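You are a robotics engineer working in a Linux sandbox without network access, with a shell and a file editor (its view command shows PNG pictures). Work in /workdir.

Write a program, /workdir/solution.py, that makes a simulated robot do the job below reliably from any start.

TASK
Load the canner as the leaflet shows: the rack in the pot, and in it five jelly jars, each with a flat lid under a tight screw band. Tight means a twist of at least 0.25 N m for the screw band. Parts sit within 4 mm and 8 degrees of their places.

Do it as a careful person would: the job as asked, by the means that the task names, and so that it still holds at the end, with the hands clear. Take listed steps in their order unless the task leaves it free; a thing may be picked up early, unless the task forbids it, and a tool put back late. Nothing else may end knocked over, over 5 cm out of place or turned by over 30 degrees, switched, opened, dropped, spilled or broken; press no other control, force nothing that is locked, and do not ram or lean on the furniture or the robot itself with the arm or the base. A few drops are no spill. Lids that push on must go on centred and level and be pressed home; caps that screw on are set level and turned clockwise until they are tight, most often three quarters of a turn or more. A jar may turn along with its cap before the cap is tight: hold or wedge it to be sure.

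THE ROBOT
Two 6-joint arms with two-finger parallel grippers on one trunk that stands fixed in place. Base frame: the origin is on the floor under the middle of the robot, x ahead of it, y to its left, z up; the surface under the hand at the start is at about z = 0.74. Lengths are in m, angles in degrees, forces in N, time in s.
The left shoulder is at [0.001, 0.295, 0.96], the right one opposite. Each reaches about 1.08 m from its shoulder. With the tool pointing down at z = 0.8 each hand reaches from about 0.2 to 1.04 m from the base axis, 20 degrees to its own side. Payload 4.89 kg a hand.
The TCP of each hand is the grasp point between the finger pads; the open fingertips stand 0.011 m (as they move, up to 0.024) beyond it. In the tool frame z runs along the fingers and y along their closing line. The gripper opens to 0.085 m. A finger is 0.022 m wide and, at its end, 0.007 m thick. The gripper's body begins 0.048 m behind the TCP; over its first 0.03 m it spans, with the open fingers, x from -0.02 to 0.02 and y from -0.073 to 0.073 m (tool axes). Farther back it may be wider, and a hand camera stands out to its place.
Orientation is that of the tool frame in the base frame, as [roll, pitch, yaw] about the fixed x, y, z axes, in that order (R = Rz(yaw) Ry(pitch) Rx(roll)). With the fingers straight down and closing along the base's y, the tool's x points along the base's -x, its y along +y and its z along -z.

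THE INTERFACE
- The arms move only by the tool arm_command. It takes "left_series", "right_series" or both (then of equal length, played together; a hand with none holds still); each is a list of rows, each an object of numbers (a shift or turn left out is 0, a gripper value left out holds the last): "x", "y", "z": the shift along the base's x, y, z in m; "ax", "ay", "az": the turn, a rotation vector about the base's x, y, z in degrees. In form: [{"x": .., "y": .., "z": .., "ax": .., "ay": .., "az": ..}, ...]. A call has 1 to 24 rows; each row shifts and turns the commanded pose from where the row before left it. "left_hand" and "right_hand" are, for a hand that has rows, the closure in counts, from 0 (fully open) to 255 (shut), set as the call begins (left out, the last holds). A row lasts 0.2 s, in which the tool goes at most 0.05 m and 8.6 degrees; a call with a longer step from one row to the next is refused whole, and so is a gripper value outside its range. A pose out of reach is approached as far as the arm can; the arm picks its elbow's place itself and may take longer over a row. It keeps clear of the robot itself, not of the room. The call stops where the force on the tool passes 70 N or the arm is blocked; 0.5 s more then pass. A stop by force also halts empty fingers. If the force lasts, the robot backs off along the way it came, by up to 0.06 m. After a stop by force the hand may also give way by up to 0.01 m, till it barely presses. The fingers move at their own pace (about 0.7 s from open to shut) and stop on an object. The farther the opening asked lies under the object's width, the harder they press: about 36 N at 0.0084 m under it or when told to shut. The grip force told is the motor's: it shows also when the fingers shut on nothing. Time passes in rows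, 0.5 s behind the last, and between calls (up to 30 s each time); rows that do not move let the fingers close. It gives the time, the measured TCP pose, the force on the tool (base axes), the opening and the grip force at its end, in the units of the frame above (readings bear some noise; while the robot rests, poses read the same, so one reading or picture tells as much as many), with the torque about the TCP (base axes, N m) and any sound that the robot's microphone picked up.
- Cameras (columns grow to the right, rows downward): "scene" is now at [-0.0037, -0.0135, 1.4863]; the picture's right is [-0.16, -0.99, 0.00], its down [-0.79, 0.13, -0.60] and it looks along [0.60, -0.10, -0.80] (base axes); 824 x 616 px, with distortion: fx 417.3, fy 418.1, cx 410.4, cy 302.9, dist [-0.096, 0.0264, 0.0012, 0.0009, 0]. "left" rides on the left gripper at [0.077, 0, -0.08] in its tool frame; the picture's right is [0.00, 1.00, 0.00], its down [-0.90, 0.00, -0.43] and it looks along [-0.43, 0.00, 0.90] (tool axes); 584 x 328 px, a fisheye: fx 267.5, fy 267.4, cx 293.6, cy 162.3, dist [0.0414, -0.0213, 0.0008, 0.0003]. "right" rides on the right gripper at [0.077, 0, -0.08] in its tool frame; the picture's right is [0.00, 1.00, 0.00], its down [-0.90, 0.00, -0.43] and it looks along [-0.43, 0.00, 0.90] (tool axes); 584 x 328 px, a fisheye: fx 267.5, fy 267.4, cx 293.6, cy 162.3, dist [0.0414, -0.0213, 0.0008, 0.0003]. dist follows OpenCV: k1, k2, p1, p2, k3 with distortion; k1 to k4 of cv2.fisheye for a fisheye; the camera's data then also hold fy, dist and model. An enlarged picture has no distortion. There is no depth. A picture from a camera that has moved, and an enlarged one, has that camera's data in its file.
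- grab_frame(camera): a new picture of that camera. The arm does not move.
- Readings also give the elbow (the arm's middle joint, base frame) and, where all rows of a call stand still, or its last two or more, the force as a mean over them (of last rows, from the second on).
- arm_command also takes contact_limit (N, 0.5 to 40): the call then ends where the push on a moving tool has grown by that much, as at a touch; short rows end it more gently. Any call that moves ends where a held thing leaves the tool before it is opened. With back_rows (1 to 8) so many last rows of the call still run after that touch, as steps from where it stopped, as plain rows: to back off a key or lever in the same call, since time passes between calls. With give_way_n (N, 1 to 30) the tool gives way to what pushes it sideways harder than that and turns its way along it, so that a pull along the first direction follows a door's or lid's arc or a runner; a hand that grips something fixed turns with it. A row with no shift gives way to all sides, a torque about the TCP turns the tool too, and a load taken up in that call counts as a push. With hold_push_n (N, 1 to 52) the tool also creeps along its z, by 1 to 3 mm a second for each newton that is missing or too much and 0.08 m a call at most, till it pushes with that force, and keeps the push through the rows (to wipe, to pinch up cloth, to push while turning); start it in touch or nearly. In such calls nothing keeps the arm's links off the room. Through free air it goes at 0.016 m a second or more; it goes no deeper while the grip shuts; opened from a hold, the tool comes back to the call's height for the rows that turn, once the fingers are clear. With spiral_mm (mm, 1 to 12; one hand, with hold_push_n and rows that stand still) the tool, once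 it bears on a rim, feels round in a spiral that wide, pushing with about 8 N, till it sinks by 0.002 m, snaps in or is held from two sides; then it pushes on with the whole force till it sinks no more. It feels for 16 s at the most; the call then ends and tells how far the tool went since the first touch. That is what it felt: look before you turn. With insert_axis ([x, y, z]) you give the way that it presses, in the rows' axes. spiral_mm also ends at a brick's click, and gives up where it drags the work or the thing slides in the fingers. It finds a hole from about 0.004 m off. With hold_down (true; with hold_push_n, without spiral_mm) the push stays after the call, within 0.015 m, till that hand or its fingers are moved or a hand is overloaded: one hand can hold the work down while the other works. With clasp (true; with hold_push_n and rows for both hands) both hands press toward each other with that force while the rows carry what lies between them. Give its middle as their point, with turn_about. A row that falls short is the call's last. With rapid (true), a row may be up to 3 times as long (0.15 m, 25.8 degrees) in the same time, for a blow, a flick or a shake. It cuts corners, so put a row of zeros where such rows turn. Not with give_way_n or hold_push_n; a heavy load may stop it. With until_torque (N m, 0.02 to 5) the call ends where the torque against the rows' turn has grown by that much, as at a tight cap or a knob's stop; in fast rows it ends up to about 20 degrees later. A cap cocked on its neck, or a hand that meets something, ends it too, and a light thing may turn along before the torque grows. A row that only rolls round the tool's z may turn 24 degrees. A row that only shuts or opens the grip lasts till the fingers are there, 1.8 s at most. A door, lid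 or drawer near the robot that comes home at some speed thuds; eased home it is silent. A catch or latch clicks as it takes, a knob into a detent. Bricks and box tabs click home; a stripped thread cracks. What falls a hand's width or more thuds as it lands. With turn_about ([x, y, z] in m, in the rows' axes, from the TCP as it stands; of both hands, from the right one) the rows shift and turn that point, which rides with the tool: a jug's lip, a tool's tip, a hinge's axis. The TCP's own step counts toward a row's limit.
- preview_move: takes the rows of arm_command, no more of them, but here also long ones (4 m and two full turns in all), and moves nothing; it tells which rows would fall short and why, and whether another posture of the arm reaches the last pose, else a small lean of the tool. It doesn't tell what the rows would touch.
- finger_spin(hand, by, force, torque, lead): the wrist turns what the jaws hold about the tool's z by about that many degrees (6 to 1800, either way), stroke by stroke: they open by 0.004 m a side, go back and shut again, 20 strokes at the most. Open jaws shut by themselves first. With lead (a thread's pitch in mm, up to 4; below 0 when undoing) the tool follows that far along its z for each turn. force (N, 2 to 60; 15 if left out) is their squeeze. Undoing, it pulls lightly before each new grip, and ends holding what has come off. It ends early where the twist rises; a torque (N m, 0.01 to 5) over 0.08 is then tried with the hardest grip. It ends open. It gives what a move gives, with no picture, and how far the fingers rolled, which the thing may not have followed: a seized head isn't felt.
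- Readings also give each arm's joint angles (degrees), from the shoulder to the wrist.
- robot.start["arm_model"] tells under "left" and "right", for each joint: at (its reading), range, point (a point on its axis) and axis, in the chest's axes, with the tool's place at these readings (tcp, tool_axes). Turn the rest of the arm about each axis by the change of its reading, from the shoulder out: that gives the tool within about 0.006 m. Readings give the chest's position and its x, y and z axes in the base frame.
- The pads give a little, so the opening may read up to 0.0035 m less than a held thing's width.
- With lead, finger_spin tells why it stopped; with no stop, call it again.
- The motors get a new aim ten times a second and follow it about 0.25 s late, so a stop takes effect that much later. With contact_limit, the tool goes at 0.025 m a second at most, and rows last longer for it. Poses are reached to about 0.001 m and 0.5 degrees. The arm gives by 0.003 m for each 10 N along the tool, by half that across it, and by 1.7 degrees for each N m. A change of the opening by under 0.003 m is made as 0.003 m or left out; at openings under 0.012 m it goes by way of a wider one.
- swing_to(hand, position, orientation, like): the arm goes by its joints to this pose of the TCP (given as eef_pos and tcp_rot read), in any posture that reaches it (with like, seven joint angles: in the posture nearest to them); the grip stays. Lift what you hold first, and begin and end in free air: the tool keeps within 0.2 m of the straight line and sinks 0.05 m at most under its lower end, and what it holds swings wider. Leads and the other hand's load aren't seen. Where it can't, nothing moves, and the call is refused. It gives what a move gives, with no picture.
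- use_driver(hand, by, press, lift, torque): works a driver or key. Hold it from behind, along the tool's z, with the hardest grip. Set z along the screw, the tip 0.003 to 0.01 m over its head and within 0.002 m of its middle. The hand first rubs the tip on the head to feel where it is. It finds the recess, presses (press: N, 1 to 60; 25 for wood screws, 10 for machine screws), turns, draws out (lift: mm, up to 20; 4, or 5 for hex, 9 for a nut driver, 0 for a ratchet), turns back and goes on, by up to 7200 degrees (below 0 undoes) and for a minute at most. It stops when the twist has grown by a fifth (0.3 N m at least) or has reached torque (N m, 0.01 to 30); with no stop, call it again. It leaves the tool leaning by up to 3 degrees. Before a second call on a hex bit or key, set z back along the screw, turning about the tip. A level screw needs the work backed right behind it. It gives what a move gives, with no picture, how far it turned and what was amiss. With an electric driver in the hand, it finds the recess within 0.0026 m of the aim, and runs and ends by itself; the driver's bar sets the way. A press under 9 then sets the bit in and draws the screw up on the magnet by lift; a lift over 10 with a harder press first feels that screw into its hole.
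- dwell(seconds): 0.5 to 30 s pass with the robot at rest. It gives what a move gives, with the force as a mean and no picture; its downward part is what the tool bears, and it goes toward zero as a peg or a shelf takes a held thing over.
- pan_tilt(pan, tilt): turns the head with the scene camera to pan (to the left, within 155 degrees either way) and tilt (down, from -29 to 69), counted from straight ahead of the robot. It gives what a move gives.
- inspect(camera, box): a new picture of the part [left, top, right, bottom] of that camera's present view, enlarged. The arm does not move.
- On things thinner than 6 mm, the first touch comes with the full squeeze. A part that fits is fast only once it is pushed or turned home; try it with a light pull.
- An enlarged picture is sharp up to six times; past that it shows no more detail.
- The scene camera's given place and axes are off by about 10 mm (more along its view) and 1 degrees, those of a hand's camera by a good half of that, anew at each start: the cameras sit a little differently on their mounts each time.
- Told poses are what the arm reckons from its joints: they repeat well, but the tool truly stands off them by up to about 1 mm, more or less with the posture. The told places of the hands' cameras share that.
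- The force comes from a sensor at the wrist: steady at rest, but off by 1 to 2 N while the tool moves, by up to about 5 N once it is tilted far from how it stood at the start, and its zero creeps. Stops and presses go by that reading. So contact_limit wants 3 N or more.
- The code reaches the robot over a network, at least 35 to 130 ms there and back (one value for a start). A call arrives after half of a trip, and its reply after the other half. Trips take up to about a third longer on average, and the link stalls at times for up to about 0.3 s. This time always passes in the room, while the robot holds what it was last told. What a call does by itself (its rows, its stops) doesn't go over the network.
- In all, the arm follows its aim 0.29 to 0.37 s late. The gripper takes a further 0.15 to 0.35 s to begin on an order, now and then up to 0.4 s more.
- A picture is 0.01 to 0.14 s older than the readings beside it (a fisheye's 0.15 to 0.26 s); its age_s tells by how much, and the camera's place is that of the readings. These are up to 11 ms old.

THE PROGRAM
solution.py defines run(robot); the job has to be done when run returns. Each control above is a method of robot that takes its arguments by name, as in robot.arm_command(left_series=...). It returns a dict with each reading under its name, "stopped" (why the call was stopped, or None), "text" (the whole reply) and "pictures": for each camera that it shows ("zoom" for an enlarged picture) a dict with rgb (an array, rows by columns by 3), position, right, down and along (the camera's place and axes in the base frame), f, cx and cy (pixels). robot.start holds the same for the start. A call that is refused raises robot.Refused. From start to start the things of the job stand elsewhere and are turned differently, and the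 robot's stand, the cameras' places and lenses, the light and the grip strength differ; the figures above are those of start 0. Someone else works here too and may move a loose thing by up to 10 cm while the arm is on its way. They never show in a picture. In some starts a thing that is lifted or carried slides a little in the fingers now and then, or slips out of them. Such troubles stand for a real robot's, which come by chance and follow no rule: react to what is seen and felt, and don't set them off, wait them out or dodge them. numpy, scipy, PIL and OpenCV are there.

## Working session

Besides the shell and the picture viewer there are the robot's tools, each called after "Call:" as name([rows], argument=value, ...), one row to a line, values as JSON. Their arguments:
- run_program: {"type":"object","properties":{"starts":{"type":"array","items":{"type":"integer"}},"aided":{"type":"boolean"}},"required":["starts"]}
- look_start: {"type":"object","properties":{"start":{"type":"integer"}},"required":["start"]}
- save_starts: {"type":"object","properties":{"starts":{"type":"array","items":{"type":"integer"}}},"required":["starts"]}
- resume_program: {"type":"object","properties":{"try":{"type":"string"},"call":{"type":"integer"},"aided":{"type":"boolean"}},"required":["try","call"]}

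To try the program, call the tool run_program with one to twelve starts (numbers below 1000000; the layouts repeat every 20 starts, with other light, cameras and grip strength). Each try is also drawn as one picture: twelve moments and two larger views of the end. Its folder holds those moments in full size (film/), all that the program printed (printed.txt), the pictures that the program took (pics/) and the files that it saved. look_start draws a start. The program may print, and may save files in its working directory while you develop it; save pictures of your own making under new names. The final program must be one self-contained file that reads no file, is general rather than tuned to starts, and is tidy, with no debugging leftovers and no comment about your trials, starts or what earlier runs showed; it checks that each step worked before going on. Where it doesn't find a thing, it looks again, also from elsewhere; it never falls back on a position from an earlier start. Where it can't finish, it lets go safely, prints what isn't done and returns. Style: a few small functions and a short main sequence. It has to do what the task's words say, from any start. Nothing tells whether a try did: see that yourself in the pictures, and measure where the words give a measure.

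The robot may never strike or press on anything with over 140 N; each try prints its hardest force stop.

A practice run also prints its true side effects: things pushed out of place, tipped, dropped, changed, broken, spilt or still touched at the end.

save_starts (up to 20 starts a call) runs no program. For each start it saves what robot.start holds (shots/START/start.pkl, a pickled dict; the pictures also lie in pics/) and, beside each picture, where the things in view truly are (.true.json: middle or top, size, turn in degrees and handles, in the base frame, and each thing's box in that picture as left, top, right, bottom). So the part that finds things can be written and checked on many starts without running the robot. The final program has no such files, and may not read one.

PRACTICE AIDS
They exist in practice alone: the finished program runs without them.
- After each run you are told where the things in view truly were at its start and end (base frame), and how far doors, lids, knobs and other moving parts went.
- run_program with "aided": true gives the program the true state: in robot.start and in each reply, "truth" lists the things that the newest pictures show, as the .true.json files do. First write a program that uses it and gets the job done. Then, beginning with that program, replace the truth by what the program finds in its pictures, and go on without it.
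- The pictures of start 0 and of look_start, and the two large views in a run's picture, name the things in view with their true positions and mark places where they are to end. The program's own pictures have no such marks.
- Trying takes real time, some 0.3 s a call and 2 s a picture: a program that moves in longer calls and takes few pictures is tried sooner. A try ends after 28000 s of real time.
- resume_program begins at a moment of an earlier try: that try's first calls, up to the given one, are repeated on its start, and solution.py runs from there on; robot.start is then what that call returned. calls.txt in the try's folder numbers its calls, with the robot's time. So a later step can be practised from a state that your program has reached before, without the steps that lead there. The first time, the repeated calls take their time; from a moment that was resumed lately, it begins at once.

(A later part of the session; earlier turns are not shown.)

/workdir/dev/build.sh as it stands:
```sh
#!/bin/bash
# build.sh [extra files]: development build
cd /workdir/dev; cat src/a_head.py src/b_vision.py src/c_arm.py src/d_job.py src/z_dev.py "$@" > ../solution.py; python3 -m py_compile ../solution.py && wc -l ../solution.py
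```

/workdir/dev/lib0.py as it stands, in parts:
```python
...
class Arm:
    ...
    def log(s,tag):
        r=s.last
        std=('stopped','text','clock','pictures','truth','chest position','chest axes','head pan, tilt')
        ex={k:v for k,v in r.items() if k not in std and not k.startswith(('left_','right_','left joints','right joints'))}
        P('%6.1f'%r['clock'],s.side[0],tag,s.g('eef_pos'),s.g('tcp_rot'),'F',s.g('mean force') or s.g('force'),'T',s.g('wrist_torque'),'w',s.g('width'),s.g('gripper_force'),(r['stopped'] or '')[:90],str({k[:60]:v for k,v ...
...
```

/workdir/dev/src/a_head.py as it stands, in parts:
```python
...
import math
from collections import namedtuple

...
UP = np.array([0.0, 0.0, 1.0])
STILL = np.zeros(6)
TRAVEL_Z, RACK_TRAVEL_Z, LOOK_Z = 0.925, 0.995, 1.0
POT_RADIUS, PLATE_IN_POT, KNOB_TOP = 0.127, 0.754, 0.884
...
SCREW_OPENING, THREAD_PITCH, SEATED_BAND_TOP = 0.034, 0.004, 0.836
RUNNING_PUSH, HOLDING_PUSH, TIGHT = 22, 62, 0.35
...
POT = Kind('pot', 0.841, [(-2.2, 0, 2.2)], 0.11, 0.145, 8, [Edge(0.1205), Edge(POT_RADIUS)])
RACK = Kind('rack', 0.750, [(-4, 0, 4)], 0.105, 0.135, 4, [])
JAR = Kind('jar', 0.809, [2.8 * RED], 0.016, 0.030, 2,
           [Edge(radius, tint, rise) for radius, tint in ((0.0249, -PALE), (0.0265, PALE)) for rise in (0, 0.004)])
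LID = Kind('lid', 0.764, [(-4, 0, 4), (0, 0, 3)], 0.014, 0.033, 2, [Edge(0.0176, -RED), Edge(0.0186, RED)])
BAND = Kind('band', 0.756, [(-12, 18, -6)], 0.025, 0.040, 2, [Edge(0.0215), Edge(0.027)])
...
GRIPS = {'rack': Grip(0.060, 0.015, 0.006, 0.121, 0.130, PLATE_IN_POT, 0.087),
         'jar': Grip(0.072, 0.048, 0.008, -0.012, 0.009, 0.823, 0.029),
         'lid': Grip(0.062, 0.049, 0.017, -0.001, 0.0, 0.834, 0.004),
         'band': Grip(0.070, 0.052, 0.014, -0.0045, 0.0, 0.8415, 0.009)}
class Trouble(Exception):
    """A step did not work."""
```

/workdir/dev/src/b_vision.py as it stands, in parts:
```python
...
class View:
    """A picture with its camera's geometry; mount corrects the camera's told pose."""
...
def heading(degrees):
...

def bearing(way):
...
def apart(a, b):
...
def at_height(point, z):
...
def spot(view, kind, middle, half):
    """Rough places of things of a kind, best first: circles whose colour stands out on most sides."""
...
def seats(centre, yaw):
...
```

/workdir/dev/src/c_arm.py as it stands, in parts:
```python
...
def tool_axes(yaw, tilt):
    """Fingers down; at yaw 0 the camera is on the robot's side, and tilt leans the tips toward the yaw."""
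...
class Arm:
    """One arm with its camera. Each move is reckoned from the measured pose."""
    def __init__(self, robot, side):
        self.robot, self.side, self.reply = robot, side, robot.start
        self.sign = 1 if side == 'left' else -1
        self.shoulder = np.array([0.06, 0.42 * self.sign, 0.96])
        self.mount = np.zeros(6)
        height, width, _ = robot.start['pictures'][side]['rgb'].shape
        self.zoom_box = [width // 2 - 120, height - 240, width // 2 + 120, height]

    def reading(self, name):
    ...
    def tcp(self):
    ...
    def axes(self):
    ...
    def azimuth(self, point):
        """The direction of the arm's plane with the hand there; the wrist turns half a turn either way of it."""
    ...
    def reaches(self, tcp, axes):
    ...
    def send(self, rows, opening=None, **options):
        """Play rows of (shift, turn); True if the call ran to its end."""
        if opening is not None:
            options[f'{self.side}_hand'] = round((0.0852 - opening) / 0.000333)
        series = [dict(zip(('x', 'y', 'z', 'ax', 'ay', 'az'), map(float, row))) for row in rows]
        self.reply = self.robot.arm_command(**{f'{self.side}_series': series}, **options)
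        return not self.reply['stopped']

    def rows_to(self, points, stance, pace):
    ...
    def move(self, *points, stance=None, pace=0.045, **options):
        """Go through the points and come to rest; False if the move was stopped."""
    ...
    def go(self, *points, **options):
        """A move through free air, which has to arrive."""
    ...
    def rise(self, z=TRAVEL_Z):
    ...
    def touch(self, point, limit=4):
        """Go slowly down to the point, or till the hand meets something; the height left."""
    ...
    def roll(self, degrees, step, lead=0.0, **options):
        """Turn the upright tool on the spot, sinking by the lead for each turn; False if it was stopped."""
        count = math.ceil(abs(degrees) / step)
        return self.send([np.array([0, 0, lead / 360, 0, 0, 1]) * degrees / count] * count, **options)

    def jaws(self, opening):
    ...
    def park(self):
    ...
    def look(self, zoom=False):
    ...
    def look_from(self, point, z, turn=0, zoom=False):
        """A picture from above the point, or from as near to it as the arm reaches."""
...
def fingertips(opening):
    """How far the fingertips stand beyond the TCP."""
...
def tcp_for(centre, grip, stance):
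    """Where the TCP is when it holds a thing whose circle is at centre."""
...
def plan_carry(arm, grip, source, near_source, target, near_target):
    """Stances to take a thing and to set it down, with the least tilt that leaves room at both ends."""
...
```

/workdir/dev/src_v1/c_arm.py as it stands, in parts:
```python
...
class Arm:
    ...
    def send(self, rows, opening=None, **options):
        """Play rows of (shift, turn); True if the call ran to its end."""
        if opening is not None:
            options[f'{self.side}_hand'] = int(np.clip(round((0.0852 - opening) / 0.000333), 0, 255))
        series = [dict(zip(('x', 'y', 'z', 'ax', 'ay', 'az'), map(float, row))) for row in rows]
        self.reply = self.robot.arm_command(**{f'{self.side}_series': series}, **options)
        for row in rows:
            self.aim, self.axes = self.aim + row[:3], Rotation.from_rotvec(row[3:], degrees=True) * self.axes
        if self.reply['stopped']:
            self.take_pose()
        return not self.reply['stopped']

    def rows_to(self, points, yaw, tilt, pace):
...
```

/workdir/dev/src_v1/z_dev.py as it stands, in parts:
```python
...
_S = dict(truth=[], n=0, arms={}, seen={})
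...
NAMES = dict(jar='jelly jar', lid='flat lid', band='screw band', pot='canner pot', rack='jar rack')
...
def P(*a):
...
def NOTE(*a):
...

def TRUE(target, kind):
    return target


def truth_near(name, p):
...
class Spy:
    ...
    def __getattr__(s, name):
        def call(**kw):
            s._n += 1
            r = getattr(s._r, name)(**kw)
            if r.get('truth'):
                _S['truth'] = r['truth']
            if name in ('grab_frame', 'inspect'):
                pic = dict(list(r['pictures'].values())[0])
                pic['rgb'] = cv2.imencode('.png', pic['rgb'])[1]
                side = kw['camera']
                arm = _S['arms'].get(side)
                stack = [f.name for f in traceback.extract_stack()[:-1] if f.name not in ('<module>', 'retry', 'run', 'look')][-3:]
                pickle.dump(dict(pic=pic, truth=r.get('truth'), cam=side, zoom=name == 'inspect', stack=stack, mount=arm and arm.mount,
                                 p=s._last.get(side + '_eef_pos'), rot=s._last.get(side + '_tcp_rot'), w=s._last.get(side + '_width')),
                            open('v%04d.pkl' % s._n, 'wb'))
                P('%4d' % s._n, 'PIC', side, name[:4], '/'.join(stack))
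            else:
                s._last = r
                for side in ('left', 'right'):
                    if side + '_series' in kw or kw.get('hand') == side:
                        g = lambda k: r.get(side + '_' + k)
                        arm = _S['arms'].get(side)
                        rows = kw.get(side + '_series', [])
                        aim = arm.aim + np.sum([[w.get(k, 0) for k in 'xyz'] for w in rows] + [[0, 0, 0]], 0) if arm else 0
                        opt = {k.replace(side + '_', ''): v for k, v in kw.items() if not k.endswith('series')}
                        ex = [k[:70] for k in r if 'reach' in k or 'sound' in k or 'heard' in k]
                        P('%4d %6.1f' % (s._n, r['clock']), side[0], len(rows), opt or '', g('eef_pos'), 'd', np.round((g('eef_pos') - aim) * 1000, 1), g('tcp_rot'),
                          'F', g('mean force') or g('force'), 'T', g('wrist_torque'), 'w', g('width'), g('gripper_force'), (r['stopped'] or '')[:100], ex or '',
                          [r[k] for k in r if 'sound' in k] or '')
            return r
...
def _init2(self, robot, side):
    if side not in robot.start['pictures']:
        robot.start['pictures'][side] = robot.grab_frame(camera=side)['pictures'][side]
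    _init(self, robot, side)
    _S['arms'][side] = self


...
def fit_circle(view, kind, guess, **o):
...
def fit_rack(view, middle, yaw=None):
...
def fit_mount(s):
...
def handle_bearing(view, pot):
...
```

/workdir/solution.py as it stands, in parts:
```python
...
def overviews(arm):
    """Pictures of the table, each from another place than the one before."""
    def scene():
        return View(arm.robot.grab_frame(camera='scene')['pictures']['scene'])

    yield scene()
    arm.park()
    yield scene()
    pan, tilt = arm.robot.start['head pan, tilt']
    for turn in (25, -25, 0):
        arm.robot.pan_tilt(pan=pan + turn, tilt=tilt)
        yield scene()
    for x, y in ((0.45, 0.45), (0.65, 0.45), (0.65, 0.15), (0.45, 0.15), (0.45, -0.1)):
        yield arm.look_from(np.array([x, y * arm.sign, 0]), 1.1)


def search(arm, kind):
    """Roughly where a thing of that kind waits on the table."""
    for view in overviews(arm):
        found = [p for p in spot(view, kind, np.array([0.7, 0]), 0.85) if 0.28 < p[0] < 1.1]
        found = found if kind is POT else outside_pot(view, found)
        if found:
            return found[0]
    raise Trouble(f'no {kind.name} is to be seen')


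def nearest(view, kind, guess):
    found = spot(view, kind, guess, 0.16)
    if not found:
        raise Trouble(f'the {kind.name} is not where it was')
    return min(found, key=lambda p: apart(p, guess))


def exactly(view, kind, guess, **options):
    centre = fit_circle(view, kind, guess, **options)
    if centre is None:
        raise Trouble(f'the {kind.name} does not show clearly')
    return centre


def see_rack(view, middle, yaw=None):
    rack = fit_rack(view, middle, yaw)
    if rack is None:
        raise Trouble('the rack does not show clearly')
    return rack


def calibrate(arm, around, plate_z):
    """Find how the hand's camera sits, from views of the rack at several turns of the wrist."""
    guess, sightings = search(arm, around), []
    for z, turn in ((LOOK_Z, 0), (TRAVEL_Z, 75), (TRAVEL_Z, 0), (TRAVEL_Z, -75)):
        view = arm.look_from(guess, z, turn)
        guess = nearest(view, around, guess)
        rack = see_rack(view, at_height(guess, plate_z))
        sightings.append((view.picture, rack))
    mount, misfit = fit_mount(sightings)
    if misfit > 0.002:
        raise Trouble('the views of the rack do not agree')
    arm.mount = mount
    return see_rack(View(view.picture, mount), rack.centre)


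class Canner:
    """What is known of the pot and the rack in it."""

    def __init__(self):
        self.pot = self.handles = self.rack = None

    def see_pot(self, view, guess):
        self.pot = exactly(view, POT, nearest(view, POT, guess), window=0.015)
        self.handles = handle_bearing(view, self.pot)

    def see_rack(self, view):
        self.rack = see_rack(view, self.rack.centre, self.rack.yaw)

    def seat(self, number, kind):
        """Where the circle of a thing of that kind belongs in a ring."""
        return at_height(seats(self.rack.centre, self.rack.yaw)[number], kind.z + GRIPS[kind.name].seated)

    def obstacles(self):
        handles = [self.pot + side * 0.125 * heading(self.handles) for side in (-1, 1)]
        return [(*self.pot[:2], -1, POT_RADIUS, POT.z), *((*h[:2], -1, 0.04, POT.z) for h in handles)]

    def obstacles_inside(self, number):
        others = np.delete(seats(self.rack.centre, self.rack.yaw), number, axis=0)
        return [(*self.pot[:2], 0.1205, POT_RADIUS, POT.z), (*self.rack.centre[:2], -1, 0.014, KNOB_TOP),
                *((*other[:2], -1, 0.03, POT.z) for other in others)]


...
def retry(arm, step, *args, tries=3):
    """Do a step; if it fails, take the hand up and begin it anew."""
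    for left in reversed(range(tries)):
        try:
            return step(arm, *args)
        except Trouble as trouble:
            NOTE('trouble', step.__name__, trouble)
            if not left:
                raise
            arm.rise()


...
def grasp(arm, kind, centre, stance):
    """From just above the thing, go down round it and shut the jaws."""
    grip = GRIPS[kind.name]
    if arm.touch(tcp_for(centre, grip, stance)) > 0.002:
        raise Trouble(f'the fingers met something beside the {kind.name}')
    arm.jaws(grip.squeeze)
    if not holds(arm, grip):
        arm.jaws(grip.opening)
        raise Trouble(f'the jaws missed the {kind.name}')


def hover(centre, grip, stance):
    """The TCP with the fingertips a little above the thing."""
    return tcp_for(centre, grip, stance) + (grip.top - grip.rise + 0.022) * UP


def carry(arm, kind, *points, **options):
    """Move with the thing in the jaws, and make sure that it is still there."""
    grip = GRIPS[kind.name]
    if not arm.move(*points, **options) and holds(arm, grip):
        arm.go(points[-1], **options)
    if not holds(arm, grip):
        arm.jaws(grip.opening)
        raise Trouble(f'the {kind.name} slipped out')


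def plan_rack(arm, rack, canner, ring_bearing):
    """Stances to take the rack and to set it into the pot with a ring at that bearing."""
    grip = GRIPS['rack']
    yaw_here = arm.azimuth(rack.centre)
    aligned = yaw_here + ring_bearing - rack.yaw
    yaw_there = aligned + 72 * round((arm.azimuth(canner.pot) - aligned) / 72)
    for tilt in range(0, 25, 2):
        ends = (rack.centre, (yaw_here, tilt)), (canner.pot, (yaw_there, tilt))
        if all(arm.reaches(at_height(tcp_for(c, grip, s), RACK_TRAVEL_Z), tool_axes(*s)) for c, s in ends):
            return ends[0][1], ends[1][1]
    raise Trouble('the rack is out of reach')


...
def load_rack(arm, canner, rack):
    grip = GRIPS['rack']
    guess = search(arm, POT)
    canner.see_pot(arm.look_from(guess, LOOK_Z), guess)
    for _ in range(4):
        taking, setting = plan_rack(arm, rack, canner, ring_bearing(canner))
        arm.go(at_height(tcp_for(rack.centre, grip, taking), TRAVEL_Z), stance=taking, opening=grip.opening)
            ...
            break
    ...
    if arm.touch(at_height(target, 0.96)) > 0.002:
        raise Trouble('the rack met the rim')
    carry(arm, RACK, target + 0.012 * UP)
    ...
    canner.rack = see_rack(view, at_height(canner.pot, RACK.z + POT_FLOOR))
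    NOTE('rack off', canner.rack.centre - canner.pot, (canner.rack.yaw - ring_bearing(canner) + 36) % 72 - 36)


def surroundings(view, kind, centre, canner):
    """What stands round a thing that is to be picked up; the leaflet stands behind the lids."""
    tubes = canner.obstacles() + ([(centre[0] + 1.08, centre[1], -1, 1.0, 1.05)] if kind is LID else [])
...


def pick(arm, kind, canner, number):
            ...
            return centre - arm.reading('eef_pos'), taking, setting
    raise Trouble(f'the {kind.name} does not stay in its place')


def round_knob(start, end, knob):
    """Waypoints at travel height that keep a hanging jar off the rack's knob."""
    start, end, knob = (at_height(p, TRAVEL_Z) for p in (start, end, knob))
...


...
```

```bash
cd /workdir/dev && cat > src/d_job.py <<'EOF'


# ---------------------------------------------------------------- finding

def overviews(arm):
    """Pictures of the table, each from another place than the one before."""
    def scene():
        return View(arm.robot.grab_frame(camera='scene')['pictures']['scene'])

    yield scene()
    arm.park()
    yield scene()
    pan, tilt = arm.robot.start['head pan, tilt']
    for turn in (25, -25, 0):
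        arm.robot.pan_tilt(pan=pan + turn, tilt=tilt)
        yield scene()
    for x, y in ((0.45, 0.45), (0.65, 0.45), (0.65, 0.15), (0.45, 0.15), (0.45, -0.1)):
        yield arm.look_from(np.array([x, y * arm.sign, 0]), 1.1)


def waiting(view, kind, middle, half, pot=None):
    """Things of a kind on the table, but for those that are seen through the pot's mouth."""
    def in_pot(p):
        return pot is not None and apart(p + (view.origin - p) * (POT.z - p[2]) / (view.origin[2] - p[2]), pot) < 0.122

    return [p for p in spot(view, kind, at_height(middle, kind.z), half) if 0.28 < p[0] < 1.1 and not in_pot(p)]


def search(arm, kind, pot=None):
    """Roughly where things of that kind wait, the plainest first."""
    for view in overviews(arm):
        found = waiting(view, kind, (0.7, 0), 0.85, pot)
        if found:
            return found
    raise Trouble(f'no {kind.name} is to be seen')


def nearest(view, kind, guess, pot=None):
    found = waiting(view, kind, guess, 0.16, pot)
    if not found:
        raise Trouble(f'the {kind.name} is not where it was')
    return min(found, key=lambda p: apart(p, guess))


def exactly(view, kind, guess, **options):
    centre = fit_circle(view, kind, guess, **options)
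    if centre is None:
        raise Trouble(f'the {kind.name} does not show clearly')
    return centre


def see_rack(view, middle, yaw=None):
    rack = fit_rack(view, middle, yaw)
    if rack is None:
        raise Trouble('the rack does not show clearly')
    return rack


def find_rack(arm):
    guess = search(arm, RACK)[0]
    view = arm.look_from(guess, LOOK_Z)
    return see_rack(view, nearest(view, RACK, guess))


def calibrate(arm, rack):
    """Find how the hand's camera sits, from views of the rack at several turns of the wrist."""
    sightings = []
    for z, turn in ((LOOK_Z, 0), (TRAVEL_Z, 75), (TRAVEL_Z, 0), (TRAVEL_Z, -75)):
        view = arm.look_from(rack.centre, z, turn)
        sightings.append((view.picture, see_rack(view, rack.centre)))
    mount, misfit = fit_mount(sightings)
    if misfit > 0.002:
        raise Trouble('the views of the rack do not agree')
    arm.mount = mount


class Canner:
    """What is known of the pot and the rack in it."""

    def __init__(self):
        self.pot = self.handles = self.rack = None

    def find(self, arm):
        guess = search(arm, POT)[0] if self.pot is None else self.pot
        view, self.pot = arm.look_from(guess, LOOK_Z), None
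        self.pot = exactly(view, POT, nearest(view, POT, guess), window=0.015)
        self.handles = handle_bearing(view, self.pot)
        return view

    def track(self, view):
        """Measure the rack anew, in a pot that has to stand where it stood."""
        pot = exactly(view, POT, self.pot)
        self.rack = see_rack(view, at_height(pot, PLATE_IN_POT), self.rack.yaw)

    def seat(self, number, kind):
        """Where the circle of a thing of that kind belongs in a ring."""
        return at_height(seats(self.rack.centre, self.rack.yaw)[number], GRIPS[kind.name].seated)

    def obstacles(self):
        handles = [self.pot + side * 0.125 * heading(self.handles) for side in (-1, 1)]
        return [(*self.pot[:2], -1, POT_RADIUS, POT.z), *((*h[:2], -1, 0.04, POT.z) for h in handles)]

    def obstacles_inside(self, number):
        others = np.delete(seats(self.rack.centre, self.rack.yaw), number, axis=0)
        return [(*self.pot[:2], 0.1205, POT_RADIUS, POT.z), (*self.rack.centre[:2], -1, 0.014, KNOB_TOP),
                *((*other[:2], -1, 0.03, POT.z) for other in others)]


# ---------------------------------------------------------------- handling

def retry(step, arm, *args, tries=4):
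    """Do a step; if it fails, take the hand up and begin it anew."""
    for left in reversed(range(tries)):
        try:
            return step(arm, *args)
        except Trouble as trouble:
            NOTE('trouble', step.__name__, trouble)
            if not left:
                raise
            arm.rise()


def holds(arm, grip):
    return arm.reading('width') > grip.squeeze + 0.0012 and arm.reading('gripper_force') > 3


def hover(centre, grip, stance):
    """The TCP with the fingertips a little above the thing."""
    return tcp_for(centre, grip, stance) + (grip.top - grip.rise + 0.014) * UP


def grasp(arm, kind, centre, stance):
    """Go down round the thing and shut the jaws on it."""
    grip = GRIPS[kind.name]
    arm.go(hover(centre, grip, stance), stance=stance, opening=grip.opening)
    if arm.touch(tcp_for(centre, grip, stance)) > 0.003:
        raise Trouble(f'the fingers met something beside the {kind.name}')
    arm.jaws(grip.squeeze)
    if not holds(arm, grip):
        arm.jaws(grip.opening)
        raise Trouble(f'the jaws missed the {kind.name}')


def carry(arm, kind, *points, **options):
    """Move with the thing in the jaws, and make sure that it is still there."""
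    grip = GRIPS[kind.name]
    if not arm.move(*points, **options) and holds(arm, grip):
        arm.go(points[-1], **options)
    if not holds(arm, grip):
        raise Trouble(f'the {kind.name} slipped out')


@contextmanager
def holding(arm, kind, height):
    """Lift what has been grasped and let go of it at the end: where it came from, if there is trouble."""
    grip, home, stance = GRIPS[kind.name], arm.tcp, arm.stance()
    try:
        carry(arm, kind, at_height(home, height))
        yield
    except Trouble:
        if holds(arm, grip):
            arm.rise(height)
            arm.go(at_height(home, height), stance=stance)
            arm.touch(home - 0.004 * UP)
        raise
    finally:
        arm.jaws(grip.opening)
        arm.rise()


# ---------------------------------------------------------------- the rack

def ring_bearing(canner, arms):
    """As in the leaflet a ring lies midway between the handles: on the far side, unless that is out of reach."""
    def all_in_reach(yaw):
        return all(any(apart(seat, arm.shoulder) < UPRIGHT_REACH for arm in arms) for seat in seats(canner.pot, yaw))

    far = (canner.handles + 180) % 180 - 90
    return far if all_in_reach(far) else far + 180


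def plan_rack(arm, rack, canner, ring):
    """Stances to take the rack and to set it into the pot with a ring at that bearing."""
    grip = GRIPS['rack']
    yaw_here = arm.azimuth(rack.centre)
    aligned = yaw_here + ring - rack.yaw
    yaw_there = aligned + 72 * round((arm.azimuth(canner.pot) - aligned) / 72)
    for tilt in range(0, 25, 2):
        ends = (rack.centre, (yaw_here, tilt)), (canner.pot, (yaw_there, tilt))
        if all(arm.reaches(at_height(tcp_for(c, grip, s), RACK_TRAVEL_Z), tool_axes(*s)) for c, s in ends):
            return ends[0][1], ends[1][1]
    raise Trouble('the rack is out of reach')


def load_rack(arm, canner, arms):
    grip = GRIPS['rack']
    if not arm.mount.any():
        calibrate(arm, find_rack(arm))
    canner.find(arm)
    rack, ring = find_rack(arm), ring_bearing(canner, arms)
    for _ in range(4):
        taking, _ = plan_rack(arm, rack, canner, ring)
        arm.go(at_height(tcp_for(rack.centre, grip, taking), TRAVEL_Z), stance=taking, opening=grip.opening)
        view, before = arm.look(), rack.centre
        rack = see_rack(view, nearest(view, RACK, before))
        if apart(rack.centre, before) < 0.005:
            break
    taking, setting = plan_rack(arm, rack, canner, ring)
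    grasp(arm, RACK, rack.centre, taking)
    with holding(arm, RACK, RACK_TRAVEL_Z):
        goal = tcp_for(at_height(canner.pot, grip.seated), grip, setting)
        carry(arm, RACK, at_height(goal, RACK_TRAVEL_Z), stance=setting)
        if arm.touch(goal + (grip.entry - 0.005) * UP) > 0.003:
            raise Trouble('the rack met the rim')
        carry(arm, RACK, goal + 0.02 * UP)
        arm.touch(goal - 0.004 * UP)


def centre_rack(arm, canner):
    """See that the rack sits in the middle of the pot; slide it there by its knob if it does not."""
    grip = GRIPS['rack']
    for _ in range(4):
        view = canner.find(arm)
        canner.rack = see_rack(view, at_height(canner.pot, PLATE_IN_POT), canner.rack and canner.rack.yaw)
        NOTE('rack off', canner.rack.centre - canner.pot, (canner.rack.yaw - canner.handles + 90 + 18) % 36 - 18)
        if apart(canner.rack.centre, canner.pot) < 0.002:
            return
        stance = arm.azimuth(canner.pot), 0
        arm.go(at_height(canner.rack.centre, TRAVEL_Z), stance=stance, opening=grip.opening)
        grasp(arm, RACK, canner.rack.centre, stance)
        arm.move(arm.tcp + 0.002 * UP, tcp_for(at_height(canner.pot, grip.seated + 0.002), grip, stance), pace=0.002)
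        arm.move(arm.tcp - 0.002 * UP)
        arm.jaws(grip.opening)
    raise Trouble('the rack does not stay in the middle of the pot')


# ---------------------------------------------------------------- jars, lids and bands

def surroundings(view, kind, centre, canner):
    """What stands round a thing that is to be picked up; the leaflet stands behind the lids."""
    tubes = canner.obstacles() + ([(centre[0] + 1.08, centre[1], -1, 1.0, 1.05)] if kind is LID else [])
    for other in (JAR, LID, BAND) if view else ():
        tubes += [(*p[:2], -1, 0.03, other.z + GRIPS[other.name].top)
                  for p in waiting(view, other, centre, 0.16, canner.pot) if apart(p, centre) > 0.04]
    return tubes


def approach(arm, kind, centre, canner, number):
    """Go close above a thing that waits about there; its exact place and the stances to take and to set it."""
    grip, view = GRIPS[kind.name], None
    for _ in range(5):
        taking, setting = plan_carry(arm, grip, centre, surroundings(view, kind, centre, canner),
                                     canner.seat(number, kind), canner.obstacles_inside(number))
        NOTE('plan', kind.name, number, centre, np.round(taking), np.round(setting))
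        arm.rise()
        above, close = at_height(tcp_for(centre, grip, taking), TRAVEL_Z), view is not None
        if not close or apart(above, arm.tcp) > 0.02 or abs(taking[0] - arm.stance()[0]) > 15:
            arm.go(above, stance=taking, opening=grip.opening)
        if close:
            arm.go(hover(centre, grip, taking) + 0.008 * UP, stance=taking)
        view, before = arm.look(), centre
        centre = exactly(view, kind, nearest(view, kind, before, canner.pot))
        if close and apart(centre, before) < 0.004:
            return centre, taking, setting
    raise Trouble(f'the {kind.name} does not stay in its place')


def round_knob(start, end, knob):
    """Waypoints at travel height that keep a hanging jar off the rack's knob."""
    start, end, knob = (at_height(p, TRAVEL_Z) for p in (start, end, knob))
    closest = min(np.linspace(start, end, 50), key=lambda p: apart(p, knob))
    if apart(closest, knob) > 0.06:
        return [end]
    side = heading(bearing(end - start) + 90)
    return [knob + math.copysign(0.08, side @ (closest - knob)) * side, end]


def seen_in_place(view, kind, canner, number):
    """Where a thing of that kind truly is in a ring."""
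    return exactly(view, kind, canner.seat(number, kind))


def set_down(arm, kind, canner, number, stance):
    """Bring the held thing into its ring or onto its jar; feel about if it comes down on an edge."""
    grip, target = GRIPS[kind.name], canner.seat(number, kind)
    offset = target - tcp_for(target, grip, stance)
    carry(arm, kind, *round_knob(arm.tcp, target - offset, canner.rack.centre), stance=stance)
    close_up = arm.look(zoom=True)
    held = exactly(close_up, kind, arm.tcp + offset - 0.003 * UP, free_height=True) - arm.tcp
    NOTE('in hand', np.round((held - offset) * 1000, 1))
    if kind is JAR:
        canner.track(arm.look())
        target = canner.seat(number, kind)
    else:
        target = at_height(seen_in_place(close_up, JAR, canner, number), grip.seated)
    for shift in (0 * UP, *0.002 * heading(stance[0] + np.array([0, 180, 90, 270]))):
        goal = target - held + shift
        carry(arm, kind, goal + (grip.entry + 0.005) * UP)
        left = arm.touch(goal - 0.005 * UP) - 0.005
        NOTE('left', round(left * 1000, 1))
        if left < max(0.5 * grip.entry, 0.004):
            return target
    raise Trouble(f'the {kind.name} does not go into its place')


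def place(arm, kind, canner, number, stock):
    """Fetch a jar, a lid or a band for a ring, and set it anew till it sits well."""
    guesses, stock[:] = stock[:] or search(arm, kind, canner.pot), []
    centre, taking, setting = approach(arm, kind, guesses[0], canner, number)
    for _ in range(3):
        grasp(arm, kind, centre, taking)
        with holding(arm, kind, TRAVEL_Z):
            target = set_down(arm, kind, canner, number, setting)
        centre, taking = seen_in_place(arm.look(zoom=True), kind, canner, number), setting
        NOTE('placed', np.round((centre - target) * 1000, 1))
        if apart(centre, target) < 0.0025:
            stock += guesses[1:]
            return
    raise Trouble(f'the {kind.name} does not stay in its place')


# ---------------------------------------------------------------- tightening

def press(arm, push, unloaded):
    """Press down with about that force, and ease the sideways push that comes as the arm gives."""
    spot_pressed = arm.tcp
    for _ in range(8):
        felt = arm.reading('force') - unloaded
        if abs(push - felt[2]) < 3:
            return
        shift = at_height(spot_pressed - arm.tcp + 0.00015 * felt, -0.0003 * min(push - felt[2], 20))
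        arm.send([np.append(shift, [0, 0, 0])])
    raise Trouble('the fingertips find no hold on the band')


def ease_off(arm, unloaded, height):
    """Take the push off the band and lift the fingertips that much."""
    give = 0.0003 * (arm.reading('force') - unloaded)[2]
    arm.send([np.append((give + height) / 2 * UP, [0, 0, 0])] * 2)


def tighten(arm, canner, number):
    """Run a band down its thread, then turn it under a hard push till the twist shows that it is tight."""
    centre = canner.seat(number, BAND)
    centre = seen_in_place(arm.look_from(centre, TRAVEL_Z, 160, zoom=True), BAND, canner, number)
    seated = at_height(centre, SEATED_BAND_TOP + fingertips(SCREW_OPENING))
    for _ in range(5):
        arm.go(seated + 0.011 * UP, stance=(arm.azimuth(centre) + 160, 0), opening=SCREW_OPENING)
        unloaded = arm.reading('force')
        height = arm.touch(seated - 0.004 * UP) - 0.004
        NOTE('height', round(height * 1000, 1))
        press(arm, RUNNING_PUSH, unloaded)
        arm.roll(-320 if height > 0.004 else -max(20, 360 * height / THREAD_PITCH + 60), 20, THREAD_PITCH)
        if height <= 0.004:
            press(arm, HOLDING_PUSH, unloaded)
            arm.roll(-40, 8, until_torque=TIGHT)
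        tight = 'torque' in (arm.reply['stopped'] or '')
        ease_off(arm, unloaded, 0.005)
        if tight:
            return
    raise Trouble('the band does not get tight')


def run(robot):
    left, right, canner = Arm(robot, 'left'), Arm(robot, 'right'), Canner()
    left.park()
    right.park()
    retry(load_rack, left, canner, (left, right))
    retry(centre_rack, left, canner)
    left.park()
    retry(calibrate, right, canner.rack)
    for arm, kind in ((right, JAR), (right, LID), (left, BAND)):
        stock = []
        for number in range(5):
            retry(place, arm, kind, canner, number, stock)
        if kind is LID:
            arm.park()
EOF
sed -i 's/^from collections import namedtuple/from collections import namedtuple\nfrom contextlib import contextmanager/; s/^TRAVEL_Z, RACK_TRAVEL_Z, LOOK_Z = 0.925, 0.995, 1.0/TRAVEL_Z, RACK_TRAVEL_Z, LOOK_Z, UPRIGHT_REACH = 0.925, 0.995, 1.0, 0.9/' src/a_head.py
python3 - <<'EOF'
s=open('src/z_dev.py').read()
s=s.replace("aim = arm.aim + np.sum","aim = arm.tcp + np.sum")
s=s.replace("if f.name not in ('<module>', 'retry', 'run', 'look')]","if f.name[0] != '_' and f.name not in ('<module>', 'retry', 'run', 'look', 'run_path')]")
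s=s.replace("    _S['arms'][side] = self\n","    _S['arms'][side] = self\n")
s=s.replace("def TRUE(target, kind):\n    return target\n",'''def STATE(arm, near):
    """true state round a jar, from a new picture"""
    arm.robot.grab_frame(camera='scene')
    out, yaws = [], {}
    for name in NAMES:
        T = [t for t in _S['truth'] if t['name'] == NAMES[name]]
        if T:
            t = min(T, key=lambda t: apart(t['centre'], near))
            if name in ('pot', 'rack') or apart(t['centre'], near) < 0.02:
                out.append('%s %s y%d t%d' % (name, t['centre'], t['yaw'], t['tilt'])); yaws[name] = t['yaw']
    P('   TRUE', ' | '.join(out), 'REL %d' % ((yaws['band'] - yaws['jar'] + 180) % 360 - 180) if 'band' in yaws and 'jar' in yaws else '')
''')
open('src/z_dev.py','w').write(s)
EOF
cat > x1.py <<'EOF'


def experiment(robot):
    robot.start = dict(robot.dwell(seconds=0.5)); robot.start['pictures'] = {}
    arm = Arm(robot, 'left')
    arm.jaws(0.068); arm.rise()
    STATE(arm, arm.tcp)
    centre = truth_near('band', arm.tcp)[0]
    seated = at_height(centre, SEATED_BAND_TOP + fingertips(SCREW_OPENING))
    for stroke in range(4):
        arm.go(seated + 0.011 * UP, stance=(arm.azimuth(centre) + 160, 0), opening=SCREW_OPENING)
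        unloaded = arm.reading('force')
        height = arm.touch(seated - 0.004 * UP) - 0.004
        NOTE('height', round(height * 1000, 1))
        press(arm, RUNNING_PUSH, unloaded)
        arm.roll(-320 if stroke == 0 else -160 if stroke == 1 else -20, 20, THREAD_PITCH)
        STATE(arm, centre)
        if stroke:
            press(arm, HOLDING_PUSH, unloaded)
            STATE(arm, centre)
            arm.roll(-40, 8, until_torque=TIGHT + 0.1 * (stroke - 1))
            STATE(arm, centre)
        ease_off(arm, unloaded, 0.005)
        STATE(arm, centre)
    arm.rise()
EOF
./build.sh x1.py
```

```text
949 ../solution.py
```

Call:
resume_program(try="005_start0", call=89, aided=true)

```text
start 0: the program ran to its end; ended at 151 s after 31 calls; force stops 0; side effects: sk pot is still touched; sk lid3 is still touched; picture: runs/014_start0/film.png
truly, at the start (base frame, m): canner pot middle [0.617, -0.112, 0.79], turned -86.0 degrees; jar rack middle [0.636, 0.226, 0.81], turned -86.0 degrees; jelly jar middle [0.404, -0.206, 0.779], turned -89.0 degrees; flat lid middle [0.689, -0.354, 0.763], turned -80.0 degrees; jelly jar middle [0.369, -0.292, 0.779], turned 113.0 degrees; flat lid middle [0.704, -0.437, 0.763], turned -80.0 degrees; jelly jar middle [0.438, -0.403, 0.779], turned -143.0 degrees; flat lid middle [0.72, -0.521, 0.763], turned -80.0 degrees; jelly jar middle [0.488, -0.526, 0.779], turned 44.0 degrees; flat lid middle [0.614, -0.41, 0.763], turned -80.0 degrees; jelly jar middle [0.479, -0.627, 0.779], turned -16.0 degrees; flat lid middle [0.629, -0.495, 0.763], turned -80.0 degrees; screw band middle [0.399, -0.106, 0.748], turned -105.0 degrees; screw band middle [0.431, -0.016, 0.748], turned -91.0 degrees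; screw band middle [0.409, 0.086, 0.748], turned 26.0 degrees; screw band middle [0.57, 0.426, 0.748], turned 94.0 degrees
truly, at the end (base frame, m): canner pot middle [0.617, -0.112, 0.79], turned -86.0 degrees; jar rack middle [0.617, -0.115, 0.814], turned -86.0 degrees; jelly jar middle [0.404, -0.206, 0.779], turned -89.0 degrees; flat lid middle [0.689, -0.354, 0.763], turned -80.0 degrees; jelly jar middle [0.369, -0.292, 0.779], turned 113.0 degrees; flat lid middle [0.704, -0.437, 0.763], turned -80.0 degrees; jelly jar middle [0.557, -0.167, 0.793], turned -130.0 degrees; flat lid middle [0.72, -0.521, 0.763], turned -80.0 degrees; jelly jar middle [0.488, -0.526, 0.779], turned 44.0 degrees; flat lid middle [0.558, -0.166, 0.833], turned -66.0 degrees; jelly jar middle [0.479, -0.627, 0.779], turned -16.0 degrees; flat lid middle [0.629, -0.495, 0.763], turned -80.0 degrees; screw band middle [0.399, -0.106, 0.748], turned -105.0 degrees; screw band middle [0.557, -0.167, 0.828], turned -129.0 degrees; screw band middle [0.409, 0.086, 0.748], turned 26.0 degrees; screw band middle [0.405, 0.241, 0.748], turned 72.0 degrees
~^^^^^^^^^^^^
  File "solution.py", line 943, in experiment
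    press(arm, HOLDING_PUSH, unloaded)
    ~~~~~^^^^^^^^^^^^^^^^^^^^^^^^^^^^^
  File "solution.py", line 738, in press
    raise Trouble('the fingertips find no hold on the band')
<run_path>.Trouble: the fingertips find no hold on the band
```

```bash
cd /workdir/runs/014_start0 && grep -v PIC log.txt | cut -c1-210 | sed 's/ d \[[^]]*\]//' | head -50; tail -1 log.txt
```

```text
   3  108.8 l 1 {'hand': 52} [0.5583, -0.1621, 0.8477] [-179.8, 0.3, -100.1] F [-0.27, -0.03, 0.78] T [-0.01, -0.06, 0.02] w 0.0681 0.2   
   4  110.2 l 3  [0.5584, -0.162, 0.9254] [179.7, 0.3, -100.1] F [-0.1, -0.2, 0.6] T [0.02, -0.01, -0.01] w 0.0681 0.1   
   TRUE jar [0.558, -0.163, 0.793] y-104 t0 | lid [0.558, -0.162, 0.833] y-39 t0 | band [0.558, -0.163, 0.833] y-10 t0 | pot [0.617, -0.112, 0.79] y-86 t0 | rack [0.617, -0.112, 0.814] y-86 t0 REL 94
   6  112.4 l 7 {'hand': 154} [0.5582, -0.163, 0.8698] [-179.9, 0.1, -59.4] F [-0.2, -0.2, 0.9] T [0.02, -0.04, 0.01] w 0.0339 0.0   
   7  113.8 l 5 {'contact_limit': 4} [0.5578, -0.1629, 0.8641] [-179.9, 0.1, -59.4] F [0.4, -0.4, 1.3] T [0.06, 0.07, 0.02] w 0.0345 0.2 stopped in row 3 (left hand): the force on the tool ch
  # height 5.8
   8  114.7 l 1  [0.558, -0.1632, 0.8638] [-179.9, -0.1, -59.4] F [-1.3, 1.1, 12.1] T [0.13, 0.12, 0.02] w 0.0345 0.7   
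   9  116.2 l 1  [0.5576, -0.1631, 0.8638] [179.8, -0.3, -59.5] F [-1.7, 0.7, 16.6] T [0.04, 0.21, 0.02] w 0.03 0.0   
  10  117.7 l 1  [0.5575, -0.1633, 0.8634] [179.6, -0.6, -59.5] F [-3.7, 0.3, 21.1] T [0.1, 0.35, 0.04] w 0.0309 2.9   
  11  121.7 l 16  [0.558, -0.164, 0.8601] [179.3, -0.5, -19.2] F [-1.9, -2.3, 19.6] T [-0.2, 0.2, 0.03] w 0.0309 1.9   
   TRUE jar [0.559, -0.163, 0.793] y-108 t0 | lid [0.56, -0.163, 0.833] y-43 t0 | band [0.559, -0.163, 0.83] y30 t0 | pot [0.617, -0.112, 0.79] y-86 t0 | rack [0.619, -0.112, 0.814] y-86 t0 REL 138
  13  123.1 l 2  [0.5573, -0.1622, 0.8605] [-179.8, 0.0, -19.1] F [-0.8, 1.3, 2.8] T [-0.09, -0.02, -0.01] w 0.0339 0.6 stopped in row 2 (left hand): the held thing left the tool; the comm
   TRUE jar [0.559, -0.161, 0.793] y-108 t0 | lid [0.559, -0.161, 0.833] y-44 t0 | band [0.559, -0.161, 0.83] y30 t0 | pot [0.617, -0.112, 0.79] y-86 t0 | rack [0.619, -0.112, 0.814] y-86 t0 REL 138
  15  128.8 l 24 {'hand': 154} [0.5576, -0.162, 0.8653] [179.9, 0.0, 172.5] F [0.1, 0.0, 0.4] T [0.02, 0.01, 0.02] w 0.0339 0.0   
  16  132.9 l 17 {'hand': 154} [0.5577, -0.1619, 0.8688] [179.8, 0.1, -59.4] F [-0.3, -0.4, -0.1] T [0.06, -0.03, -0.01] w 0.0339 0.1   
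  17  134.3 l 4 {'contact_limit': 4} [0.5576, -0.1631, 0.8606] [-179.8, -0.2, -59.4] F [0.0, -0.7, 1.5] T [0.07, -0.02, 0.01] w 0.0339 0.0 stopped in row 4 (left hand): the force on the tool 
  # height 2.3
  18  135.2 l 1  [0.5577, -0.1634, 0.8603] [-179.8, -0.3, -59.4] F [-1.1, 1.0, 11.1] T [0.06, 0.11, 0.0] w 0.0345 0.8   
  19  136.1 l 1  [0.5576, -0.1634, 0.8601] [-179.8, -0.6, -59.4] F [-0.6, -0.4, 18.1] T [-0.06, 0.01, 0.02] w 0.0348 1.6   
  20  137.7 l 1  [0.5575, -0.1639, 0.8596] [179.7, -0.6, -59.5] F [-2.6, -1.9, 17.8] T [-0.2, 0.28, 0.03] w 0.0348 3.0   
  21  138.6 l 1  [0.5572, -0.1638, 0.8601] [179.5, -0.8, -59.5] F [-1.1, -2.6, 19.9] T [-0.2, 0.32, 0.02] w 0.0309 3.0   
  22  140.9 l 8  [0.5595, -0.1605, 0.8588] [179.4, -0.1, 141.0] F [2.2, 5.5, 22.7] T [0.42, -0.16, 0.12] w 0.0312 4.1   
   TRUE jar [0.559, -0.164, 0.793] y-129 t0 | lid [0.559, -0.165, 0.833] y-65 t0 | band [0.559, -0.164, 0.828] y-129 t0 | pot [0.617, -0.112, 0.791] y-86 t0 | rack [0.619, -0.112, 0.814] y-86 t0 REL 0
  24  142.0 l 1  [0.5596, -0.1606, 0.8585] [179.2, 0.0, 140.9] F [-1.5, 6.0, 33.9] T [0.52, -0.23, 0.05] w 0.0312 4.8   
  25  144.1 l 1  [0.5615, -0.1594, 0.8579] [179.0, 0.6, 140.9] F [-0.7, 0.3, 6.3] T [0.04, -0.08, -0.02] w 0.0345 0.7 stopped in row 1 (left hand): the held thing left the tool; the commanded po
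  26  145.6 l 1  [0.5605, -0.1609, 0.8578] [178.8, 0.6, 141.0] F [2.3, 0.8, 15.9] T [0.04, 0.12, -0.03] w 0.036 0.2   
  27  147.1 l 1  [0.562, -0.1591, 0.8561] [178.7, 0.9, 141.1] F [2.2, 4.3, 26.2] T [0.27, -0.03, -0.02] w 0.0369 6.5   
  28  148.0 l 1  [0.5614, -0.1596, 0.8558] [178.3, 1.1, 141.1] F [5.0, 7.4, 35.6] T [0.48, -0.2, -0.04] w 0.0381 10.9   
  29  148.9 l 1  [0.5612, -0.1596, 0.8549] [178.4, 1.2, 141.1] F [4.7, 8.0, 47.6] T [0.49, -0.13, -0.04] w 0.0396 16.0   
  30  150.4 l 1  [0.5607, -0.1594, 0.8544] [178.4, 1.4, 140.9] F [5.9, 7.3, 54.7] T [0.44, -0.01, 0.02] w 0.0411 20.1   
  31  151.3 l 1  [0.5605, -0.1594, 0.854] [178.4, 1.4, 140.8] F [5.5, 8.2, 56.7] T [0.4, 0.12, -0.02] w 0.042 22.1   
Traceback (most recent call last):
  File "solution.py", line 920, in run
    (globals().get('experiment') or _run)(Spy(robot))
    ~~~~~~~~~~~~~~~~~~~~~~~~~~~~~~~~~~~~~^^^^^^^^^^^^
  File "solution.py", line 943, in experiment
    press(arm, HOLDING_PUSH, unloaded)
    ~~~~~^^^^^^^^^^^^^^^^^^^^^^^^^^^^^
  File "solution.py", line 738, in press
    raise Trouble('the fingertips find no hold on the band')
<run_path>.Trouble: the fingertips find no hold on the band

real time 232.31496739387512 cpu 0.67008536
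real time 232.31496739387512 cpu 0.67008536
```

```bash
cd /workdir/dev && python3 - <<'EOF'
s=open('src/c_arm.py').read()
s=s.replace("        self.mount = np.zeros(6)\n","        self.mount, self.commanded = np.zeros(6), self.axes\n")
s=s.replace('''        return not self.reply['stopped']
''','''        for row in rows:
            self.commanded = Rotation.from_rotvec(row[3:], degrees=True) * self.commanded
        if self.reply['stopped']:
            self.commanded = self.axes
        return not self.reply['stopped']
''')
s=s.replace('''        return self.send([np.array([0, 0, lead / 360, 0, 0, 1]) * degrees / count] * count, **options)''',
'''        row = np.append(lead / 360 * UP, self.commanded.apply(-UP)) * degrees / count
        return self.send([row] * count, **options)''')
open('src/c_arm.py','w').write(s)
EOF
cat > x1.py <<'EOF'


def press(arm, push, unloaded, place):
    for _ in range(10):
        felt = arm.reading('force') - unloaded
        lean = np.cross(arm.axes.apply(-UP), UP)
        if abs(push - felt[2]) < 2.5 and np.linalg.norm(lean) < 0.007:
            return
        shift = at_height(place - arm.tcp + 0.00015 * felt, -0.00035 * min(push - felt[2], 14))
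        turn = np.degrees(lean) + 1.2 * at_height(arm.reading('wrist_torque'), 0)
        arm.send([np.append(shift, turn)])
    NOTE('press did not settle')


def lift(arm, z):
    for _ in range(4):
        if arm.tcp[2] > z - 0.002:
            return
        arm.move(at_height(arm.tcp, z + 0.0003 * max(0, arm.reading('force')[2])), pace=0.012)


def experiment(robot):
    robot.start = dict(robot.dwell(seconds=0.5)); robot.start['pictures'] = {}
    arm = Arm(robot, 'left')
    arm.jaws(0.068); arm.rise()
    for stroke, opening, pushes in ((0, 0.043, ()), (1, 0.043, (30, 40, 50, 58)), (2, 0.041, (50, 64))):
        STATE(arm, arm.tcp)
        centre = truth_near('band', arm.tcp)[0]
        seated = at_height(centre, SEATED_BAND_TOP + fingertips(opening))
        arm.go(seated + 0.011 * UP, stance=(arm.azimuth(centre) + 160, 0), opening=opening)
        unloaded = arm.reading('force')
        height = arm.touch(seated - 0.004 * UP) - 0.004
        NOTE('height', round(height * 1000, 1))
        place = arm.tcp
        if stroke < 2:
            press(arm, 16, unloaded, place)
            arm.roll(-320 if stroke == 0 else -150, 20, THREAD_PITCH)
            STATE(arm, centre)
        for push in pushes:
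            press(arm, push, unloaded, place)
            for k in range(2):
                arm.roll(-17.3, 9)  if False else arm.roll(-16.6, 8.4)
                STATE(arm, centre)
        lift(arm, seated[2] + 0.011)
    STATE(arm, centre)
    arm.rise()
EOF
./build.sh x1.py
```

```text
975 ../solution.py
```

Call:
resume_program(try="005_start0", call=89, aided=true)

```text
start 0: the program ran to its end; ended at 207 s after 82 calls; force stops 0; side effects: none; picture: runs/015_start0/film.png
truly, at the start (base frame, m): canner pot middle [0.617, -0.112, 0.79], turned -86.0 degrees; jar rack middle [0.636, 0.226, 0.81], turned -86.0 degrees; jelly jar middle [0.404, -0.206, 0.779], turned -89.0 degrees; flat lid middle [0.689, -0.354, 0.763], turned -80.0 degrees; jelly jar middle [0.369, -0.292, 0.779], turned 113.0 degrees; flat lid middle [0.704, -0.437, 0.763], turned -80.0 degrees; jelly jar middle [0.438, -0.403, 0.779], turned -143.0 degrees; flat lid middle [0.72, -0.521, 0.763], turned -80.0 degrees; jelly jar middle [0.488, -0.526, 0.779], turned 44.0 degrees; flat lid middle [0.614, -0.41, 0.763], turned -80.0 degrees; jelly jar middle [0.479, -0.627, 0.779], turned -16.0 degrees; flat lid middle [0.629, -0.495, 0.763], turned -80.0 degrees; screw band middle [0.399, -0.106, 0.748], turned -105.0 degrees; screw band middle [0.431, -0.016, 0.748], turned -91.0 degrees; screw band middle [0.409, 0.086, 0.748], turned 26.0 degrees; screw band middle [0.57, 0.426, 0.748], turned 94.0 degrees
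truly, at the end (base frame, m): canner pot middle [0.617, -0.112, 0.79], turned -86.0 degrees; jar rack middle [0.615, -0.111, 0.814], turned -87.0 degrees; jelly jar middle [0.404, -0.206, 0.779], turned -89.0 degrees; flat lid middle [0.689, -0.354, 0.763], turned -80.0 degrees; jelly jar middle [0.369, -0.292, 0.779], turned 113.0 degrees; flat lid middle [0.704, -0.437, 0.763], turned -80.0 degrees; jelly jar middle [0.554, -0.16, 0.793], turned 45.0 degrees; flat lid middle [0.72, -0.521, 0.763], turned -80.0 degrees; jelly jar middle [0.488, -0.526, 0.779], turned 44.0 degrees; flat lid middle [0.554, -0.16, 0.833], turned 108.0 degrees; jelly jar middle [0.479, -0.627, 0.779], turned -16.0 degrees; flat lid middle [0.629, -0.495, 0.763], turned -80.0 degrees; screw band middle [0.399, -0.106, 0.748], turned -105.0 degrees; screw band middle [0.554, -0.16, 0.828], turned 42.0 degrees; screw band middle [0.409, 0.086, 0.748], turned 26.0 degrees; screw band middle [0.405, 0.241, 0.748], turned 72.0 degrees
```

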